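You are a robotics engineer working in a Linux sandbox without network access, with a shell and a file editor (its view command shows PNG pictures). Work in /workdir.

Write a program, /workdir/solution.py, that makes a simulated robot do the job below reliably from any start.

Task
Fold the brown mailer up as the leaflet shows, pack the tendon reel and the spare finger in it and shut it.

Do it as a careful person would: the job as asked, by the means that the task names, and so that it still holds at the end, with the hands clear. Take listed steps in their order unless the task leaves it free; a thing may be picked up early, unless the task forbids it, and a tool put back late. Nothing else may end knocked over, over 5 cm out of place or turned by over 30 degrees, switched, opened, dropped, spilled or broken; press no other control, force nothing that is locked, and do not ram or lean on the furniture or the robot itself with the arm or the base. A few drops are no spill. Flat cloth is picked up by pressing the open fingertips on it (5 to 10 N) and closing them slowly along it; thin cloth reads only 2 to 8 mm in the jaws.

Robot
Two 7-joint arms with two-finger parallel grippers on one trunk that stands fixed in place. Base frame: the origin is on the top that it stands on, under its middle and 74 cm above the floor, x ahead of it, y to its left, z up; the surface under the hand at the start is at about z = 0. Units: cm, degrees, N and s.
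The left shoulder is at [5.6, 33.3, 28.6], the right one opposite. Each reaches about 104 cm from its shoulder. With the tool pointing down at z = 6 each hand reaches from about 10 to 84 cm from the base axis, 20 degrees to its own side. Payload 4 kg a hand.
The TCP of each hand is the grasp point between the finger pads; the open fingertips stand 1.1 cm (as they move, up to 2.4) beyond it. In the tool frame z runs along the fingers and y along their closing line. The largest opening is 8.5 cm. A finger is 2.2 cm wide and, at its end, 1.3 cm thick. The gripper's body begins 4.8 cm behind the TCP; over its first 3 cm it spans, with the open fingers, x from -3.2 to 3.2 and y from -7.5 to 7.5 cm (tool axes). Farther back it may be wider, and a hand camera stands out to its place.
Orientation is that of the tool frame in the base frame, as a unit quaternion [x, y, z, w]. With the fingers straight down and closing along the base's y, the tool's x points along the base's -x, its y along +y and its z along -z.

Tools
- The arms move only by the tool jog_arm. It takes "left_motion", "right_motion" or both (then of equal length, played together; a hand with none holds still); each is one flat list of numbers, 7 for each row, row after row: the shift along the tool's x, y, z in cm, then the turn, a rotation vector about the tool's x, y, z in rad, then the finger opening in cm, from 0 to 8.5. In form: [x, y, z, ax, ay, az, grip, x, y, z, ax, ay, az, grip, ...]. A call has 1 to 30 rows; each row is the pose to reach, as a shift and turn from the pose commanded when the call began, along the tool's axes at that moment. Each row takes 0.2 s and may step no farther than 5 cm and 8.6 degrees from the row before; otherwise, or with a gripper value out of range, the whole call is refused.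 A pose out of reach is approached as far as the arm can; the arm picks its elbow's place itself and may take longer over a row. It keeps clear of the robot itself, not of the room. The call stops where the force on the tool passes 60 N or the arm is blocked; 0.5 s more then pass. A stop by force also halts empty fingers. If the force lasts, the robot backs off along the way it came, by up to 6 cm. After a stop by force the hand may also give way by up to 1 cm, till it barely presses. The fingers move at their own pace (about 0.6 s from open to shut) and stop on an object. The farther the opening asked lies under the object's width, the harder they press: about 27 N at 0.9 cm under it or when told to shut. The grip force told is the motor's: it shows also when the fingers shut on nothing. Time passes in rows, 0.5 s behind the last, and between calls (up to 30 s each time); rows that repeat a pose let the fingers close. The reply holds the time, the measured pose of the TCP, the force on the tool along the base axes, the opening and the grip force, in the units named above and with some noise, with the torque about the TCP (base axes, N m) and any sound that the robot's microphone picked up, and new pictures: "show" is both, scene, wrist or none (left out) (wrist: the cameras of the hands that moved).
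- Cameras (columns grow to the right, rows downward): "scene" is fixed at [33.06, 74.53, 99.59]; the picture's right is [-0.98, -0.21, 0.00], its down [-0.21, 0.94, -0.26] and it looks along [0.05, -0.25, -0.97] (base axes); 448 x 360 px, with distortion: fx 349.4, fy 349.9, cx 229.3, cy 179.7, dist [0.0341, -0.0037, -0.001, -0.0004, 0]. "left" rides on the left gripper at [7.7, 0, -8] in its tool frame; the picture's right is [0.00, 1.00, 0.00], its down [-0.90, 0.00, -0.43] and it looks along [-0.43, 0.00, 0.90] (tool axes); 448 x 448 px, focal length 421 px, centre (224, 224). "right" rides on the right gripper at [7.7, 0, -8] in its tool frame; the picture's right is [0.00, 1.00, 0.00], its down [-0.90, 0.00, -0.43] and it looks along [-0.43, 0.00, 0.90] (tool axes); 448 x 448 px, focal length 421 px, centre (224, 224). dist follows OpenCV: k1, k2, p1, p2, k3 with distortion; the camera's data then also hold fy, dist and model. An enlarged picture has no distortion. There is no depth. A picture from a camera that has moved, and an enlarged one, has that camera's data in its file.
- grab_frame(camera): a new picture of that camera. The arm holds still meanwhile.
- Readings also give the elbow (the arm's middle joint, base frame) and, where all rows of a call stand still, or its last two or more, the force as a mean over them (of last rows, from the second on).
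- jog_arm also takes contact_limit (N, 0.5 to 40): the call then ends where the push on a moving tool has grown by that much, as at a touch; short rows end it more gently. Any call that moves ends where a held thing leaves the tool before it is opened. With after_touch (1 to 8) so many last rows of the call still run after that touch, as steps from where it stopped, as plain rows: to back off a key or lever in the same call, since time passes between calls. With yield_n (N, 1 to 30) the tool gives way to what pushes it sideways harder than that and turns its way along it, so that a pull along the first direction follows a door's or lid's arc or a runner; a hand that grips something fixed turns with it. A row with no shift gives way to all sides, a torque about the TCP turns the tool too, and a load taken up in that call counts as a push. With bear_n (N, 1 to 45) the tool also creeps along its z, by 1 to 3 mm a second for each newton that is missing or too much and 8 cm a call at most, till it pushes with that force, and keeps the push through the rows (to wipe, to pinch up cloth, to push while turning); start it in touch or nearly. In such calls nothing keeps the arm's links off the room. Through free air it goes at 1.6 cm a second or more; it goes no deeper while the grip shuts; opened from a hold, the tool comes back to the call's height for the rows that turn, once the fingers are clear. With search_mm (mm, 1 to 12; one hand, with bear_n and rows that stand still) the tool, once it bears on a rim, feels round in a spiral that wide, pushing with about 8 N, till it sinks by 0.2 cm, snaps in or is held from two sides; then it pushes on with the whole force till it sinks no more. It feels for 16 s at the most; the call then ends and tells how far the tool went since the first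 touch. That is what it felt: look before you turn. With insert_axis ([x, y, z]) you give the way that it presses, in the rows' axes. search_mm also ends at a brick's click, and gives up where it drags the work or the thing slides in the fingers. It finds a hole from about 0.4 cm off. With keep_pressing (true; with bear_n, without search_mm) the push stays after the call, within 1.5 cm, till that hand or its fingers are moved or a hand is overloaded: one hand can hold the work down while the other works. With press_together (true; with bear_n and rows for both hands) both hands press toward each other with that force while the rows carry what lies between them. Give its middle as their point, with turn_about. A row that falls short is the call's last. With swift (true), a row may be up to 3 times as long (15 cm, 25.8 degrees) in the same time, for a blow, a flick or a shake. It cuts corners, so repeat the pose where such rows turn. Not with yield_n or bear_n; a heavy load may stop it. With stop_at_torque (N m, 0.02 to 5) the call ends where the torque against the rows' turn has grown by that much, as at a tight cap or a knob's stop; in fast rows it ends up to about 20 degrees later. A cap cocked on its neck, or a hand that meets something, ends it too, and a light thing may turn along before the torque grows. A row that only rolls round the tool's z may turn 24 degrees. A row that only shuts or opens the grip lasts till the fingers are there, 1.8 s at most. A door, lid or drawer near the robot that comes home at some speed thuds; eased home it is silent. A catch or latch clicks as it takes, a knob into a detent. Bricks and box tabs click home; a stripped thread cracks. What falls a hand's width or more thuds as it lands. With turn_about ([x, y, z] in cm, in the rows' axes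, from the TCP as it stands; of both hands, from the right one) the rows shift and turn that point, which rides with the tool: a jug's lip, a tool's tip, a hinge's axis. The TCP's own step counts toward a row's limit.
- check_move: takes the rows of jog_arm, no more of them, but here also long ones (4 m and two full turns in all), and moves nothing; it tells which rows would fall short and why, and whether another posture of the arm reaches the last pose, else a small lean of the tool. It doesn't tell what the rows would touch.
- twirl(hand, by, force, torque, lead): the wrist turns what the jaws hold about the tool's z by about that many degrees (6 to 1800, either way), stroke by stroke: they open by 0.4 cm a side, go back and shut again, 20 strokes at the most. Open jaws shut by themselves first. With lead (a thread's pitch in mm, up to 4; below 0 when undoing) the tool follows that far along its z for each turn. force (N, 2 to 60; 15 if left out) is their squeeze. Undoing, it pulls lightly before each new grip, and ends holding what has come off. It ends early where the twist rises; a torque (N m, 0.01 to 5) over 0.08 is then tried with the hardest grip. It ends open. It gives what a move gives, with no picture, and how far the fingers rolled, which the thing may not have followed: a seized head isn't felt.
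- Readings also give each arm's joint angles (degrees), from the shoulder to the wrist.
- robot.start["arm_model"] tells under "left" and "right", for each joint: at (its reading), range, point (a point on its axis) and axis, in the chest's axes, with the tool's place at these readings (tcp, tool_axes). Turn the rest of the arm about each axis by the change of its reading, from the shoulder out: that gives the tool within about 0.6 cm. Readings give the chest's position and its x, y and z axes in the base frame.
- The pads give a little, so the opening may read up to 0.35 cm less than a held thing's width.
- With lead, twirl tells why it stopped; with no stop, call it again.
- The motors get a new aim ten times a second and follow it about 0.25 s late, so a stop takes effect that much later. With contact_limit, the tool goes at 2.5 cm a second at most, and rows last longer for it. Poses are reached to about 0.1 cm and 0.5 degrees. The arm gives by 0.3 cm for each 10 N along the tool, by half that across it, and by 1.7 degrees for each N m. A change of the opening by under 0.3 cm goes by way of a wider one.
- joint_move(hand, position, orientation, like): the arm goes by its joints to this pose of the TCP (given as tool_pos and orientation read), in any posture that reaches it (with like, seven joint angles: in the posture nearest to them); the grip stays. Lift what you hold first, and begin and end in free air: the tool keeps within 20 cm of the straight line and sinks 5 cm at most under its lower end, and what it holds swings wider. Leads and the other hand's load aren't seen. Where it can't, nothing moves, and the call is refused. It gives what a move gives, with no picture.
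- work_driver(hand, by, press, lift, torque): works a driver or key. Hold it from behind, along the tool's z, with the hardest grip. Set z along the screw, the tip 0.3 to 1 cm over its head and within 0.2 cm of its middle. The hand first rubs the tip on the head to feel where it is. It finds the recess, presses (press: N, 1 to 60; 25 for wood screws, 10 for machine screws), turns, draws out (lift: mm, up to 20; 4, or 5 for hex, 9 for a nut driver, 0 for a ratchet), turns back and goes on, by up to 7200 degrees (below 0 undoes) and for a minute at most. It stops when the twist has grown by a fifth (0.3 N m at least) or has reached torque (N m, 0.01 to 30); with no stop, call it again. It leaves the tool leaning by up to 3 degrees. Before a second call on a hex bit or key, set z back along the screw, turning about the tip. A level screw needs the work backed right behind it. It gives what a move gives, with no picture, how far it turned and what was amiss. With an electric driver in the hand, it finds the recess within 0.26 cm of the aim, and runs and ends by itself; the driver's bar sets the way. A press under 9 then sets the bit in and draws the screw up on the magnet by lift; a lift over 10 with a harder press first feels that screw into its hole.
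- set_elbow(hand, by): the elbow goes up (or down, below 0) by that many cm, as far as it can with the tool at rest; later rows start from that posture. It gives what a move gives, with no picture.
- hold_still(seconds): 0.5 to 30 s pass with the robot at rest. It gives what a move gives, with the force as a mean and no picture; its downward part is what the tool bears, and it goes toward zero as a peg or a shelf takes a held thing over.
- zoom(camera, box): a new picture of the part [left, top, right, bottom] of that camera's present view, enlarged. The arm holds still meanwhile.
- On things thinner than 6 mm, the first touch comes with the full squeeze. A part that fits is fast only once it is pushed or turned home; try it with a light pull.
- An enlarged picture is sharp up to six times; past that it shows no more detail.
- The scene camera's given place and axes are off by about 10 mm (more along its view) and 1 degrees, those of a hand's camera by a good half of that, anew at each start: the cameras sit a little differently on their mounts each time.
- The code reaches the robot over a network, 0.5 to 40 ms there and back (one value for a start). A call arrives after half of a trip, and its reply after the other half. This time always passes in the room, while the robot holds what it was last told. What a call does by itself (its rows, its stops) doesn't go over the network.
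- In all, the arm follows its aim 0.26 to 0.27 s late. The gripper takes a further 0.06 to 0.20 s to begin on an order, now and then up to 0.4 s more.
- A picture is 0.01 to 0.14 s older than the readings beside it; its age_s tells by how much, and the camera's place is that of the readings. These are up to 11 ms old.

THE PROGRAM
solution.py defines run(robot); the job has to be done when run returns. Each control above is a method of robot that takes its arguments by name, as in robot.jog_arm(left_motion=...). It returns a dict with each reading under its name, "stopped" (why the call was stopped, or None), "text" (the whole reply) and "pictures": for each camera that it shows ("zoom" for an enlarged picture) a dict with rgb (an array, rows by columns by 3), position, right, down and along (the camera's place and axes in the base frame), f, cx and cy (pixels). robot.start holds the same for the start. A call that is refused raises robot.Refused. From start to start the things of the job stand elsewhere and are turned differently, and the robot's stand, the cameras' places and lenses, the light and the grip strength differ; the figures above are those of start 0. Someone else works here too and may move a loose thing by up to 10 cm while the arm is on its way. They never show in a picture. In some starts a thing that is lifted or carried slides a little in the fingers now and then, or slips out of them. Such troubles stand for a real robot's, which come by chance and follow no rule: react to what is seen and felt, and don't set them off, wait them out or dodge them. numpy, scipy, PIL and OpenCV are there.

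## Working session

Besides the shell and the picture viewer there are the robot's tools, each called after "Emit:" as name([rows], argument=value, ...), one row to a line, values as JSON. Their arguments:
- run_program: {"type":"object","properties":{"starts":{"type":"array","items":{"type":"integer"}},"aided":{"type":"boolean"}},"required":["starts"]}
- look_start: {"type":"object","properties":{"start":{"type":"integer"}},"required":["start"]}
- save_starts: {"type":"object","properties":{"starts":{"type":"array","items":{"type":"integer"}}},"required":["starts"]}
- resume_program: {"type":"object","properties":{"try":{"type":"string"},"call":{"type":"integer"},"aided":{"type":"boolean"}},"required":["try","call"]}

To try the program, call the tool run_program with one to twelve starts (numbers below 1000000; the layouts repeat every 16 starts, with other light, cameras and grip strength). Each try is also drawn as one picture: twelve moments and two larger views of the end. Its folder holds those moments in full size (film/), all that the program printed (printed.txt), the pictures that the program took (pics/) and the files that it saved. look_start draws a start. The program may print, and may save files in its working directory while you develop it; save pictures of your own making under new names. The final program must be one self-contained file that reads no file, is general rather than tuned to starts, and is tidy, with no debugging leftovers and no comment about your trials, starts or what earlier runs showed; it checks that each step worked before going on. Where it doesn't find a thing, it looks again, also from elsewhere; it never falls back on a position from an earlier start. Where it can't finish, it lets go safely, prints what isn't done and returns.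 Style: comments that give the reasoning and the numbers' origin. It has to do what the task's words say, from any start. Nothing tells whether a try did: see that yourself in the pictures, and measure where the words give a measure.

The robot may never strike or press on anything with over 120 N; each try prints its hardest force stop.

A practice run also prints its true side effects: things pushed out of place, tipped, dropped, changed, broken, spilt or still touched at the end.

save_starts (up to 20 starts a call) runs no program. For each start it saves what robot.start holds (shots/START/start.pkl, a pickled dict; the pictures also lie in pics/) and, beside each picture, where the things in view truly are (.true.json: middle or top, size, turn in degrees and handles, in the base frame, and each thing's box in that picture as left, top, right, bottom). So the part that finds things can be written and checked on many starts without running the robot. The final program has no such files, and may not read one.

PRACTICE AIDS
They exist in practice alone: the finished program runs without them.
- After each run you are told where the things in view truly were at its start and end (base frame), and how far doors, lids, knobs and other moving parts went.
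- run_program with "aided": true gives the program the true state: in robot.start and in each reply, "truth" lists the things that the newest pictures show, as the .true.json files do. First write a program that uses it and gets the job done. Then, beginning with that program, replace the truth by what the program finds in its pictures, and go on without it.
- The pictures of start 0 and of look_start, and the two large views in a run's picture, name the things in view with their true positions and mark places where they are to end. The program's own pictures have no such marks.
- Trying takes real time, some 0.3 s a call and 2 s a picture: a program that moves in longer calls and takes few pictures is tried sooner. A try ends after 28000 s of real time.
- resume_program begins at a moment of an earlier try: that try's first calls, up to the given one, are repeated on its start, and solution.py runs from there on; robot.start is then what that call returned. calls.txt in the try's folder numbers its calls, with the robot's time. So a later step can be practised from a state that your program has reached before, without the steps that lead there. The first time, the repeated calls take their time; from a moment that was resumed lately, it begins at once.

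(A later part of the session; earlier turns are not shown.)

```bash
cd /workdir && wc -l src/*.py dev/log.py && cat src/b_strokes.py
```

```text
   305 src/a_core.py
   655 src/b_strokes.py
   420 src/c_plan.py
   156 src/d_arms.py
   443 src/e_views.py
   276 src/f_looking.py
   555 src/g_job.py
   151 dev/log.py
  2961 total

# ---------------------------------------------------------------------------- holds
# The blank weighs a quarter of a newton, so the second hand has to hold it for every bend.
# Two fingertips set apart keep it from pivoting.

Hold = namedtuple('Hold', 'kind side pose hover')


def backed_off(pose, by):
    return pose._replace(p=pose.p - pose.R[:, 2] * by)


def swivelled(pose, pivot, turn):
    return Pose(pivot + turn @ (pose.p - pivot), turn @ pose.R, pose.grip)


def press(kind, side, spot, yaw, lean, grip):
    """Both fingertips on a spot of the card; the tool leans about the line through them."""
    R = upright(yaw)
    R = leaned(R, R[:, 0], lean)
    tip = np.array(spot, float) + Z * PAD_X * abs(np.sin(np.radians(lean)))
    pose = Pose(tip - R[:, 2] * tip_z(grip), R, grip)
    return Hold(kind, side, pose, pose._replace(p=pose.p + Z * 2.5 - R[:, 2] * 2.5))


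ERECT = {'back wall': 85, 'front wall': 88, 'lid': -43}     # how the box stands once its sides are locked


def on_lid_end(folds, x, camera, depth, grip=0):
    """The jaws round the tuck flap, in line with it, so deep from its free edge."""
    R = leaned(upright(camera), Y, 90 - folds['back wall'] - folds['lid'] - folds.get('tuck flap', 0))
    return Pose(on_panel('tuck flap', (x, 21.15 + TUCK - depth), folds) - R[:, 2] * tip_z(0), R, grip)


def _holds():
    holds = []
    leans = (-38, -20, 0, 20, 35)
    # One tip on the base, behind the reach of the overbent front wall, yet far enough from the
    # back crease that lifting the wall (3 N) cannot prise the base up.
    for x, angle, turn, lean in itertools.product((-6.5, 0, 6.5), range(0, 181, 30), (-90, 90), leans):
        spot = np.array([x, 2.0, CARD]) + rot(Z, angle) @ X * 3.5
        if abs(spot[0]) <= 6.6:
            holds.append(press('base', None, spot, angle + turn, lean, 6.3))
    for side, s in SIGN.items():
        for yaw, lean in itertools.product(range(0, 360, 30), leans):
            grip = 5 + 1.8 * np.cos(np.radians(yaw)) ** 2        # the flap is wider than it is long
            holds.append(press('flap', side, (17.7 * s, 0, CARD), yaw, lean, grip))
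        for yaw, lean in itertools.product((0, 180), (0, 15, 30, 45)):
            R = leaned(upright(yaw), s * X, lean)
            for x in (2.5, 4, 5.5):                               # beside the thumb notch
                pose = Pose(np.array([x * s, -HALF_Y, 3.0]) - R[:, 2] * tip_z(0), R, 0)
                holds.append(Hold('pinch', side, pose, backed_off(Pose(pose.p - Y * 1.0, R, 5.6), 7)))
        # On top of a finished side: the tips lie across its outer edge and leave the wing room to pass.
        # Leaned further, they would squeeze the box out sideways.
        for yaw, lean, y in itertools.product((0, 180), (15, 22), (0.5, -1)):
            R = leaned(upright(yaw), s * X, lean)
            slope = R[:, 0] * np.sign(R[0, 0]) * s
            tip = np.array([(HALF_X + CARD / 2) * s, y, HEIGHT + CARD]) + slope * (PAD_X - 0.7)
            pose = Pose(tip - R[:, 2] * tip_z(5.5), R, 5.5)
            holds.append(Hold('rim', side, pose, pose._replace(p=pose.p + Z * 1.5 + s * X * 2.5)))
    for x, camera in itertools.product((-2.5, 0, 2.5), (0, 180)):  # deep enough to hold the lid itself
        holds.append(Hold('lid', None, on_lid_end(ERECT, x, camera, 6.6), on_lid_end(ERECT, x, camera, -0.4, OPEN)))
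    return holds


HOLDS = _holds()


# ---------------------------------------------------------------------------- strokes
# A crease gives elastically up to 13 degrees, yields at 1 N cm for each cm of its length, and
# when let go keeps 0.56 of the largest bend.  So a flap that is to stand near 90 degrees is
# bent to about 145.  A stroke is a list of (pose of the tool, fold angles meanwhile).

KEEPS = 0.5
TIP_CORNERS = np.array([(i * x, j * y, z) for i in (1, -1) for j in (1, -1)
                        for x, y, z in ((PAD_X, PAD_Y, 2.4), (0.8, 1.4, 1.85))])


def low_corner(R, out, grip=0):
    """From the TCP to the lowest point of the fingertips' side that faces against `out`."""
    across = int(np.argmax(abs(out @ R[:, :2])))
    half = np.array([PAD_X, grip / 2 + PAD_Y])
    corner = -half * np.sign(R[2, :2].round(3))
    corner[across] = -half[across] * np.sign(out @ R[:, across])
    return R @ np.append(corner, tip_z(grip))


def pushing(name, flat, folds, R):
    """The shut fingers just touching the outer face of a panel at a point of it."""
    normal = -placement(name, folds)[0][:, 2]
    corners = TIP_CORNERS @ R.T
    height = corners @ normal
    weights = np.exp((height.min() - height) / 0.35)             # hands over smoothly between corners
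    offset = weights @ corners / weights.sum()
    return Pose(on_panel(name, flat, folds, 0) - offset + normal * (offset @ normal - height.min()), R, 0)


# A flat flap is started by friction on its free edge.  Long flaps bow under that push; `top` is
# the shape that the first lift ends in, `rest` what the creases keep of it, and `ride` how far
# above the fingertip the edge then lies.
Lift = namedtuple('Lift', 'panel out reach push top rest ride')
LIFTS = {'front wall': Lift('front wall', -Y, HALF_Y + HEIGHT, 12, {'front wall': 40}, {'front wall': 17}, 1.5),
         'back wall': Lift('tuck flap', Y, HALF_Y + HEIGHT + LID + TUCK, 4.5,
                           {'back wall': 8, 'lid': 37, 'tuck flap': 8}, {'back wall': 0, 'lid': 10, 'tuck flap': 1}, 2.4)}


def swung(lift, folds, inward=0.):
    """From a flat flap's free edge to a point of its outer face, `inward` from that edge."""
    name, reach = lift.panel, lift.reach - inward
    while PANELS[name].crease > reach:
        name = PANELS[name].parent
    return on_panel(name, lift.out[:2] * reach, folds, 0) - lift.out * lift.reach


def first_lift(lift, touching, folds):
    """The poses that start a flat flap: over the table beside its edge, on it, at the edge, and up."""
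    beside = touching.p + lift.out * 1.3
    return [(touching._replace(p=p), folds) for p in (beside + Z * 3.5, beside, touching.p, touching.p + swung(lift, lift.top))]


def is_begun(lift, folds):
    """Whether the free edge is high enough to ride on the finger without a first lift."""
    return swung(lift, {**folds, 'base': 0})[2] > lift.ride + 0.7


def wall_stroke(name, folds, x, camera, sideways, forward):
    """Raise the front or the back wall by its free edge and overbend it.

    A fingertip pressed against the edge takes it along an arc by friction.  Once the flap is
    steep, the tip pushes its face.  The back wall is led by the far end of the lid.  That end
    only stays pressed to the finger while the lid's crease keeps yielding, so its arc spirals in.
    """
    lift, front = LIFTS[name], name == 'front wall'
    R = leaned(leaned(upright(camera), X, sideways), -lift.out, forward)
    touching = Pose(lift.out * lift.reach + X * x - low_corner(R, lift.out), R, 0)
    furthest = 143 if front else 122
    rest = {**folds, **({name: 74} if front else {name: 56, 'lid': 20})}

    def bowed(angle):
        return {name: angle} if front else {name: angle, 'lid': np.interp(angle, [0, 9, 25, 45, 65, 100], [10, 29, 36, 40, 40, 34]),
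                                            'tuck flap': np.interp(angle, [0, 9, 50, 70], [1, 6, 6, 2])}

    def at(shape, preload=0.):
        steep = ramp(sum(shape.values()), 80 + forward, 95 + forward)
        p = touching.p + swung(lift, shape, preload * (1 - steep) + lift.ride * steep) + R[:, 2] * lift.ride * (1 - steep)
        return touching._replace(p=p + Z * 0.2 * steep), {**folds, **shape}

    begun = is_begun(lift, folds)
    first = {part: folds.get(part, 0) for part in lift.rest} if begun else lift.rest
    shapes = map(bowed, np.arange(20, furthest, 7) if front else [1.5, 3, 5, 7, *np.arange(9, furthest, 5)])
    shapes = itertools.dropwhile(lambda shape: swung(lift, shape)[2] < swung(lift, first)[2], shapes)
    path = [at(first, -3.5)] * 4 if begun else first_lift(lift, touching, folds)
    path += [at(first, -1.0)] * 3 + [at(first)]
    path += [at(shape, 0.1 * ramp(shape[name], 65, 40)) for shape in shapes] + [at(bowed(furthest))] * 5
    for angle in np.arange(furthest - 8, 61 if front else 33, -8):
        pose, shape = at(bowed(angle))
        path.append((pose, shape if angle > rest[name] else rest))
    return path + [(pose._replace(p=pose.p + lift.out + Z * 5), rest)]


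def upright_stroke(folds, x, camera, sideways):
    """Set the back wall upright and the lid leaning back, out of the hands' way.

    A leaning wall holds its ears too high for the sides to roll over them.  The jaws take the
    tuck flap deep enough to hold the lid as well, and use the lid as a push rod on the wall.
    """
    R = leaned(upright(camera), X, sideways)
    rest = {**folds, 'back wall': 88, 'lid': -43, 'left back ear': -46, 'right back ear': -46}

    def at(wall, lid, grip=0, further=0.):
        now = {**folds, 'back wall': wall, 'lid': lid}
        along = leaned(R, Y, 90 - wall - lid)
        tip = on_panel('lid', (x, 21.15 + TUCK - 6.6 - further), now)
        return Pose(tip - along[:, 2] * tip_z(0), along, grip), now

    first = folds['back wall'], folds['lid']
    knots = [(60, first[1] + 14), (78, 2)] if first[0] < 48 else [(70, 2)]     # a low wall is drawn up first
    knots = np.array([knot for knot in (*knots, (90, -18), (150, -60)) if knot[0] > first[0] + 8])
    path = [at(*first, OPEN, further) for further in (-8, -5, -2.5, 0)] + [at(*first, grip) for grip in (6, 4, 2, 0, 0, 0, 0)]
    path += [at(wall, np.interp(wall, [first[0], *knots[:, 0]], [first[1], *knots[:, 1]])) for wall in range(first[0] + 5, 147, 5)]
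    path += [at(*state) for state in ((150, -60), (165, -75), (150, -66), (138, -60), (126, -54), (114, -48), (106, -45))]
    path += [at(106, -45, grip) for grip in (2, 4, 6, OPEN, OPEN)]
    return path + [(at(106, -45, OPEN, further)[0], rest) for further in (-4, -8)]


EAR_KNOTS = (-46, -15, 20, 70, 166)


def ear_stroke(name, folds, yaw, leans):
    """Push an ear round its upright crease with the shut fingers, almost flat against its wall.

    It then rests square.  One that stuck out would ride up the rising side and lay its wall back.
    `leans` lists the hand's turn and its lean (outwards, away from the box) at EAR_KNOTS.
    """
    out, back = PANELS[name].out, 'back' in name
    away, furthest, rest = (Y if back else -Y), 166, 88

    def at(angle, pressing=True):
        late = ramp(angle, 0, 70)                                 # by then the knuckles have to clear the walls
        flat = (out[0] * (EAR_X + 4.2 - 1.0 * late), away[1] * (HALF_Y + 3.3 + 0.8 * late))
        now = {**folds, name: angle}
        if pressing and back:                                     # the free wall gives a little under the push
            now['back wall'] += 6 * np.cos(np.radians(angle))
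        turn, outwards, further = (np.interp(angle, EAR_KNOTS, part) for part in np.transpose(leans))
        lean = out * outwards + away * further
        R = leaned(upright((yaw + turn) * out[0]), lean + 1e-9, norm(lean))
        return pushing(name, flat, now, R), {**now, name: angle if pressing else max(angle, rest)}

    start = min(folds.get(name, 0), 0)
    panel = placement(name, {**folds, name: start})[0]
    behind = at(start, False)[0]
    behind = behind._replace(p=behind.p - panel[:, 2] * 1.3)
    easing = [at(angle, False) for angle in range(furthest - 14, rest - 20, -14)]
    return ([(behind._replace(p=behind.p + panel @ out * 3 + out + Z), folds), (behind, folds)]
            + [at(angle) for angle in [*range(start, 30, 7), *range(35, furthest, 11)] + [furthest] * 5]
            + easing + [(backed_off(easing[-1][0], 5), easing[-1][1])])


def square_stroke(folds, side, camera, lean):
    """Press a folded back ear down on the base.  That sets its wall square, which folding the ears has laid back."""
    R = leaned(upright(camera), -Y * 0.6 + X * SIGN[side] * 0.8, lean)
    tip = np.array([EAR_X * SIGN[side], HALF_Y - 2.1, HEIGHT + 0.15 + PAD_X * np.sin(np.radians(lean))])
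    return [(Pose(tip + Z * height - R[:, 2] * tip_z(0), R, 0), folds) for height in (4, 1, 0, 1, 4)]


SIDE_PARTS = ('outer wall', 'wall top', 'inner wall', 'front ear', 'back ear')


def side_folds(side, folds, raised, rolled):
    """The outer wall pushes the ears in as it rises.  Of the double crease, the first one yields first."""
    ears = {f'{side} {end} ear': max(folds[f'{side} {end} ear'], raised) for end in ('front', 'back')}
    inner = max(min(0.4 * rolled, 14), rolled - 90)
    return {**folds, **ears, f'{side} outer wall': raised, f'{side} wall top': rolled - inner, f'{side} inner wall': inner}


STANDS = 78                               # an outer wall stays above this angle only if its tab holds it


def locked(folds):
    """The angles of the sides that stand, and of the ears inside them."""
    return {f'{side} {part}': 90 for side in SIGN for part in SIDE_PARTS if folds.get(f'{side} outer wall', 0) > STANDS}


def astride(R, out, x, y, height, grip):
    """The jaws closing along `out`, with the outer finger's pad at x and the tips at a height."""
    low = low_corner(R, out, grip)
    return Pose(out * (x - grip / 2) + Y * (y - low[1]) + Z * (height - low[2]), R, grip)


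def side_point(side, folds, inward=0.):
    """Distance from the middle and height of a point on an inner wall's outer face."""
    point = on_panel(f'{side} inner wall', (SIGN[side] * (SIDE_END - inward), 0), folds, 0)
    return point[0] * SIGN[side], point[2]


SIDE_TILT = 3.5                           # lifts a flat side's edge 1.8 cm off the table


def side_stroke(side, folds, y, camera, lean):
    """Raise a side's outer wall, while the holder tilts the card so that a finger gets below its edge.

    The double crease above the wall is only half as strong as its own, so a push on the free edge
    raises the inner wall instead.  That serves as a handle: the jaws shut on it and pull it up.
    """
    out, R, grip = SIGN[side] * X, leaned(upright(camera), Y, lean), 6.8
    below = 1.2                                                   # the tip, under the edge

    def edge(raised, rolled):
        return side_point(side, side_folds(side, folds, raised, rolled))

    def at(x, height, opening, raised, rolled):
        return astride(R, out, x, y, height, opening), side_folds(side, folds, raised, rolled)

    def lifting(rolled, away=0., up=0.):
        """At first the hand leans outwards, which keeps its inner finger above the outer wall."""
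        x, z = edge(0, rolled)
        pose, now = at(x + away, z + up - below, grip, 0, rolled)
        return swivelled(pose, out * x + Z * z, rot(np.cross(Z, out), 18 * ramp(rolled, 40, 10))), now

    path = [lifting(0, 1.2, 5), lifting(0, 1.2), lifting(0)] + [lifting(rolled, -0.1) for rolled in range(2, 47, 4)]
< truncated lines 291-403 >
...ds, 'tuck flap': angle}
        return on_lid_end(now, x, camera, depth, grip), now

    path = [at(0, OPEN, depth) for depth in (-3, 3)] + [at(0, grip) for grip in (6, 4, 2, 0, 0, 0, 0)]
    path += [at(angle) for angle in [*range(6, furthest, 6)] + [furthest] * 4 + [*range(furthest - 7, rest, -7)]]
    return path + [at(rest, grip) for grip in (2, 4, 6, 6)] + [at(rest, 6, -3)]


def shut_stroke(folds, x, camera, sideways):
    """Bring the lid over with one fingertip while the other keeps the tuck flap bent.

    The flap's edge only clears the front wall when it is bent to 106 degrees, more than it keeps
    by itself.  Lid and flap form a roof, and the half open jaws come down on its two slopes.
    """
    loose, first = folds['tuck flap'], folds['back wall'] + folds['lid'] - 90

    def at(tilt, tuck, lean, behind=1.2, grip=OPEN):
        """The lid leans forward by `tilt`, the hand back by `lean`; the rear tip is so far `behind` the ridge."""
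        wall = np.interp(tilt, [first, -25], [folds['back wall'], 91])
        now = {**folds, 'back wall': wall, 'lid': 90 + tilt - wall, 'tuck flap': tuck}
        R = leaned(leaned(upright(camera), X, sideways), Y, lean)
        corner = R @ [-PAD_X * np.sign(round(R[2, 0], 3)), np.sign(R[1, 1]) * grip / 2, tip_z(grip)]
        return Pose(on_panel('lid', (x, 21.15 - behind), now, 0) - corner, R, grip), now

    def roof(tilt, tuck, lean, down):
        """The front tip is so far down the flap; the rule of sines gives the rest."""
        front, rear, ridge = np.sin(np.radians([tilt + tuck - 90 + lean, 90 - tilt - lean, tuck]))
        return at(tilt, tuck, lean, down * front / rear, down * ridge / rear + 0.1)

    knots = np.array([(24, loose, 32, 3.6), (32, 62, 18, 3.6), (39, 76, 8, 3.6), (45, 90, 0, 3.6), (49, 104, 0, 3.6),
                      (52, 121, 0, 3.4), (58, 120, 0, 2.9), (64, 113, 0, 2.35), (70, 104, 0, 1.8)])
    if first < 22:
        start = at(first, loose, 46)[0]
        start = start._replace(p=start.p + Y * 1.5 - Z)
        path = [(backed_off(start, 7), folds), (start, folds)]
        path += [at(tilt, loose, np.interp(tilt, [first, 22], [46, 38])) for tilt in range(first, 22, 7)]
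        path += [at(22, loose, 38, grip=grip) for grip in (7, 5.5, 4.7, 4.7)]
    else:
        # Half shut already, the lid would give before the flap.  Sliding up the flap, the front tip holds it back.
        tilt = min(first - 3, 52)
        knots[:6] = np.linspace((tilt, loose, np.interp(tilt, [24, 45], [32, 0]), 4.2), knots[5], 6)
        start = roof(*knots[0])[0]
        path = [(backed_off(start, by), folds) for by in (7, 2)]
    path += [roof(*row) for a, b in zip(knots, knots[1:]) for row in np.linspace(a, b, 3, endpoint=False)]
    path += [at(tilt, 100, 0, 5.25, grip) for tilt, grip in ((70, 5.1), (72, 5.3), (74, 5.6), (76, 5.9), (77, 6.2), (78, 6.5), (79, 6.8), (80, 6.8))]
    path += [at(tilt, 90, 0, 5.25, 6.8) for tilt in (83, 86, 88, 90, 91, 91, 91, 91)]
    return path + [(backed_off(path[-1][0], 5), path[-1][1])]


# ---------------------------------------------------------------------------- steps

def some(items, count):
    """So many items spread evenly over a list, with both of its ends."""
    return [items[k] for k in np.linspace(0, len(items) - 1, count).round().astype(int)]


def stacked(poses):
    return Pose(*(np.array(part, float) for part in zip(*poses)))


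# What each kind of step is called, and the least angles that it has to leave for the next ones to work.
GOALS = {'wall': lambda name: (f'raise the {name}', {name: 57} if name == 'front wall' else {name: 8, 'lid': -20}),
         'upright': lambda name: ('set the back wall upright', {name: 78, 'lid': -70}),
         'ear': lambda name: (f'fold in the {name}', {name: 72}),
         'square': lambda name: (f'set the {name} square', {name: SQUARE}),
         'side': lambda side: (f'raise the {side} side', {f'{side} outer wall': 28}),
         'roll': lambda side: (f'roll in and lock the {side} side', {f'{side} outer wall': STANDS}),
         'seat': lambda side: (f'press the {side} tab home', {f'{side} outer wall': STANDS}),
         'pack': lambda item: (f'pack the {item.name}', {}),
         'wing': lambda name: (f'bend the {name}', {name: 82}),
         'tuck': lambda name: (f'bend the {name}', {name: 35}),
         'shut': lambda name: ('shut the lid', {name: 82, 'tuck flap': 0})}
SQUARE = 84                               # a back wall that leans further holds its ears too high for a side's tab to reach its slot


class Step:
    """One bend, with all the strokes and holds that keep clear of the card and of each other."""

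    def __init__(self, kind, subject, folds, touched, make, choices, may_hold):
        self.kind, self.subject, self.before = kind, subject, folds
        self.title, self.goal = GOALS[kind](subject)
        self.touched, self.make, self.choices, self.may_hold = touched, make, list(choices), may_hold
        self.after = self.bent = make(*self.choices[0])[-1][1]    # bent: by the stroke alone
        self.strokes, self.tried = None, []                       # tried: (hand, number of its stroke)
        self.stroked = False                                      # whether this try got as far as its stroke
        self.barred = []                                          # sites where the hands found no way to it
        self.limit = dict.fromkeys(HANDS, 3.)                     # on the margin that a hand has with each stroke

    def outcomes(self, folds):
        """All the shapes that a try may have left."""
        if not self.stroked and self.kind != 'wall':
            return [folds]
        if self.kind in ('side', 'roll', 'seat'):
            sprung = itertools.product(range(1, 64, 4), range(1, 125, 8))
            return [side_folds(self.subject, folds, *state) for state in [*sprung, *[(90, 180)] * (self.kind != 'side')]]
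        spans = {'back wall': range(1, 110, 4), 'lid': range(-65, 98 if self.kind == 'shut' else 45, 4), 'tuck flap': range(1, 110, 6)}
        angles = itertools.product(*(spans.get(name, range(-62, 130, 3)) for name in self.goal))
        shapes = [{**folds, **dict(zip(self.goal, these))} for these in angles]
        return [shape for shape in shapes if self.stroked or all(0 < shape[name] < folds.get(name, 0) + 20 for name in self.goal)]

    def is_done(self, seen):
        """The back wall and the lid share their bend; together they must be steep enough for the jaws to take the lid."""
        return (all(seen.get(name, 0) >= least for name, least in self.goal.items())
                and (self.kind != 'wall' or sum(seen.get(name, 0) for name in self.goal) >= 38))

    def again(self, seen):
        """The same step, from the shape that a try has left."""
        step = self.remake({**self.before, **{name: round(seen[name]) for name in self.touched if name in seen}})
        step.remake, step.after, step.tried, step.barred = self.remake, self.after, self.tried, self.barred
        return step

    def prepare(self):
        if self.strokes is not None:
            return self
        states = [folds for _, folds in self.make(*self.choices[0])]
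        keys = sorted({0, 1, *some(range(2, len(states)), 22)})
        others = [name for name in PANELS if name not in self.touched]
        dots = {k: (raised_dots(states[k], self.touched), raised_dots(states[k], others)) for k in keys}
        self.strokes, room = [], []
        for choice in self.choices:
            stroke = [pose for pose, _ in self.make(*choice)]
            gap = min(hand_gap(stroke[0]._replace(p=p), dots[0][1]) for p in np.linspace(stroke[0].p, stroke[1].p, 4))
            for k in keys:
                # The links may graze the flap that is being pushed; it gives way.
                gap = min(gap, hand_gap(stroke[k], dots[k][0], slice(2, None)) + 0.6,
                          hand_gap(stroke[k], dots[k][1]), lowest_link(stroke[k]) - CARD)
                if gap < 0.3:
                    break
            else:
                self.strokes.append(stroke)
                room.append(gap)
        if not room:
            self.strokes = None
            raise Trouble('no stroke keeps clear of the card as it stands')
        self.stroke_room = np.array(room)
        self.keys = stacked([stacked([stroke[0], *some(stroke[1:], 7)]) for stroke in self.strokes])

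        if not self.may_hold:
            self.holds, self.apart, self.twist = [None], np.full((len(room), 1), 9.), np.zeros((len(room), 1))
            return self

        swept = np.concatenate([part for k in keys for part in dots[k]])
        self.holds, room = [], []
        for hold in filter(self.may_hold, HOLDS):
            gripped = {'pinch': ['front wall'], 'lid': ['lid', 'tuck flap'], 'rim': [f'{hold.side} {part}' for part in SIDE_PARTS]}.get(hold.kind, [])
            rest = np.concatenate([raised_dots(states[k], set(PANELS) - set(gripped)) for k in keys]) if gripped else swept
            opened = hold.pose._replace(grip=hold.hover.grip)
            gap = min(hand_gap(opened, np.concatenate(dots[0]), slice(2, None)), hand_gap(hold.pose, rest) + (0.5 if hold.kind == 'rim' else 0.2),
                      hand_gap(hold.hover, np.concatenate(dots[0])), lowest_link(hold.pose) - CARD)
            if gap >= 0.3:
                self.holds.append(hold)
                room.append(gap)
        if not room:
            self.strokes = None
            raise Trouble('no hold keeps clear of the card as it stands')
        self.hold_room = np.array(room)
        self.hold_poses = stacked([hold.pose for hold in self.holds])
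        self.hovers = stacked([hold.hover for hold in self.holds])
        holder = hand_balls(*self.hold_poses)[:, None]
        radii = BALLS[:, 3] + 1.0 * (BALLS[:, 2] < -20)           # the robot keeps its wrists further apart
        self.apart = np.array([balls_gap(hand_balls(*stacked(some(stroke, 16))), radii, holder, radii).min(1)
                               for stroke in self.strokes])
        waiting = hand_balls(*stacked([stroke[0] for stroke in self.strokes]))[:, None]
        self.apart = np.minimum(self.apart, balls_gap(waiting, radii, hand_balls(*self.hovers), radii))
        # A push that passes the holder at a distance twists the card under it; it slips near 130 N cm.
        self.twist = np.zeros_like(self.apart)
        if self.kind == 'wall':
            tips = [poses.p + poses.R[..., 2] * 2 for poses in (stacked([stroke[2] for stroke in self.strokes]), self.hold_poses)]
            self.twist = abs(tips[0][:, None, 0] - tips[1][:, 0]) * LIFTS[self.subject].push
            self.apart = np.minimum(self.apart, (105 - self.twist) / 10)
        return self


def wall_step(name, folds):
    front = name == 'front wall'
    choices = itertools.product((-5.5, -2.6, 2.6, 5.5) if front else (-3.8, 3.8), (-90, 90), (0, -14, 14, -28, 28), (0, 10))
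    touched = [name] if front else [name, 'lid', 'tuck flap']
    return Step('wall', name, folds, touched, lambda *choice: wall_stroke(name, folds, *choice), choices,
                lambda hold: hold.kind == ('base' if front else 'flap'))


def upright_step(folds):
    choices = itertools.product((-4, 0, 4), (0, 180), (0, -12, 12))
    return Step('upright', 'back wall', folds, ['back wall', 'lid', 'tuck flap'], lambda *choice: upright_stroke(folds, *choice),
                choices, lambda hold: hold.kind == 'flap')


def ear_step(side, end, folds):
    name = f'{side} {end} ear'
    if end == 'front':
        choices = [(yaw, [(0, *lean)] * 5) for yaw in range(0, 360, 30) for lean in itertools.product((0, 18, 34), (-15, 0, 15))]
    else:
        choices = [(yaw, [(0, *first), (-10, 48, 5), (-33, 24 + last / 2, -5), (-58, 9 + last, -13), (turn, last, -20)])
                   for yaw in (-20, -8, 4, 160, 172, 184) for first in ((52, 6), (48, 15)) for last in (3, 17, 30) for turn in (-70, -88)]
    return Step('ear', name, folds, [name], lambda *choice: ear_stroke(name, folds, *choice), choices,
                lambda hold: hold.kind == 'pinch')


def square_step(folds):
    choices = itertools.product(SIGN, range(0, 360, 45), (0, 12, 24))
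    return Step('square', 'back wall', folds, [f'{side} back ear' for side in SIGN],
                lambda *choice: square_stroke(folds, *choice), choices, lambda hold: hold.kind == 'pinch')


def side_step(side, kind, folds):
    touched = [f'{side} {part}' for part in SIDE_PARTS]
    if folds.get(f'{side} outer wall', 0) > STANDS:
        choices = itertools.product(range(0, 360, 90), (0, -15, 15, -30))
        return Step('seat', side, folds, touched, lambda *choice: seat_stroke(side, folds, *choice), choices, None)
    choices = itertools.product((-2.4, 2.4) if kind == 'side' else (-1.2, 0, 1.2), (-90, 90), (0, -12, 12, -24, -36))
    stroke = side_stroke if kind == 'side' else roll_stroke
    return Step(kind, side, folds, touched, lambda *choice: stroke(side, folds, *choice), choices,
                lambda hold: hold.kind == 'pinch')


def pack_step(item, folds):
    choices = itertools.product((item.camera, item.camera + 180), (0, -15, 15, -30, 30))
    return Step('pack', item, folds, ['front wall'], lambda *choice: pack_stroke(item, folds, *choice), choices, None)


def wing_step(side, folds):
    name = f'{side} lid wing'
    choices = itertools.product(range(0, 360, 30), (25, 36, 47), (-10, 8, 26))
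    return Step('wing', name, folds, [name], lambda *choice: wing_stroke(name, folds, *choice), choices,
                lambda hold: hold.kind == 'lid')


def tuck_step(folds):
    choices = itertools.product((-2.5, 0, 2.5), (0, 180))
    return Step('tuck', 'tuck flap', folds, ['tuck flap'], lambda *choice: tuck_stroke(folds, *choice), choices, None)


def shut_step(folds):
    choices = itertools.product((-2.5, 0, 2.5), (0, 180), (0, -10, 10, -20, 20))
    return Step('shut', 'lid', folds, ['lid', 'tuck flap', 'front wall'], lambda *choice: shut_stroke(folds, *choice),
                choices, lambda hold: hold.kind == 'rim')


def leaflet_steps():
    """The bends in the leaflet's order, with the packing as soon as the box stands."""
    steps = []

    def add(make, *arguments):
        steps.append(make(*arguments, steps[-1].after if steps else {}))
        steps[-1].remake = functools.partial(make, *arguments)

    add(wall_step, 'front wall')
    add(wall_step, 'back wall')
    add(upright_step)
    steps[-1].after = {**steps[-1].after, 'front wall': 90}       # from here on it is held upright
    for side, end in itertools.product(SIGN, ('back', 'front')):
        add(ear_step, side, end)
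    for side, kind in itertools.product(('right', 'left'), ('side', 'roll')):
        add(side_step, side, kind)
    steps[-1].after = {**steps[-1].after, **ERECT}
    for item in (REEL, FINGER):
        add(pack_step, item)
    for side in SIGN:
        add(wing_step, side)
    add(tuck_step)
    add(shut_step)
    return steps
```

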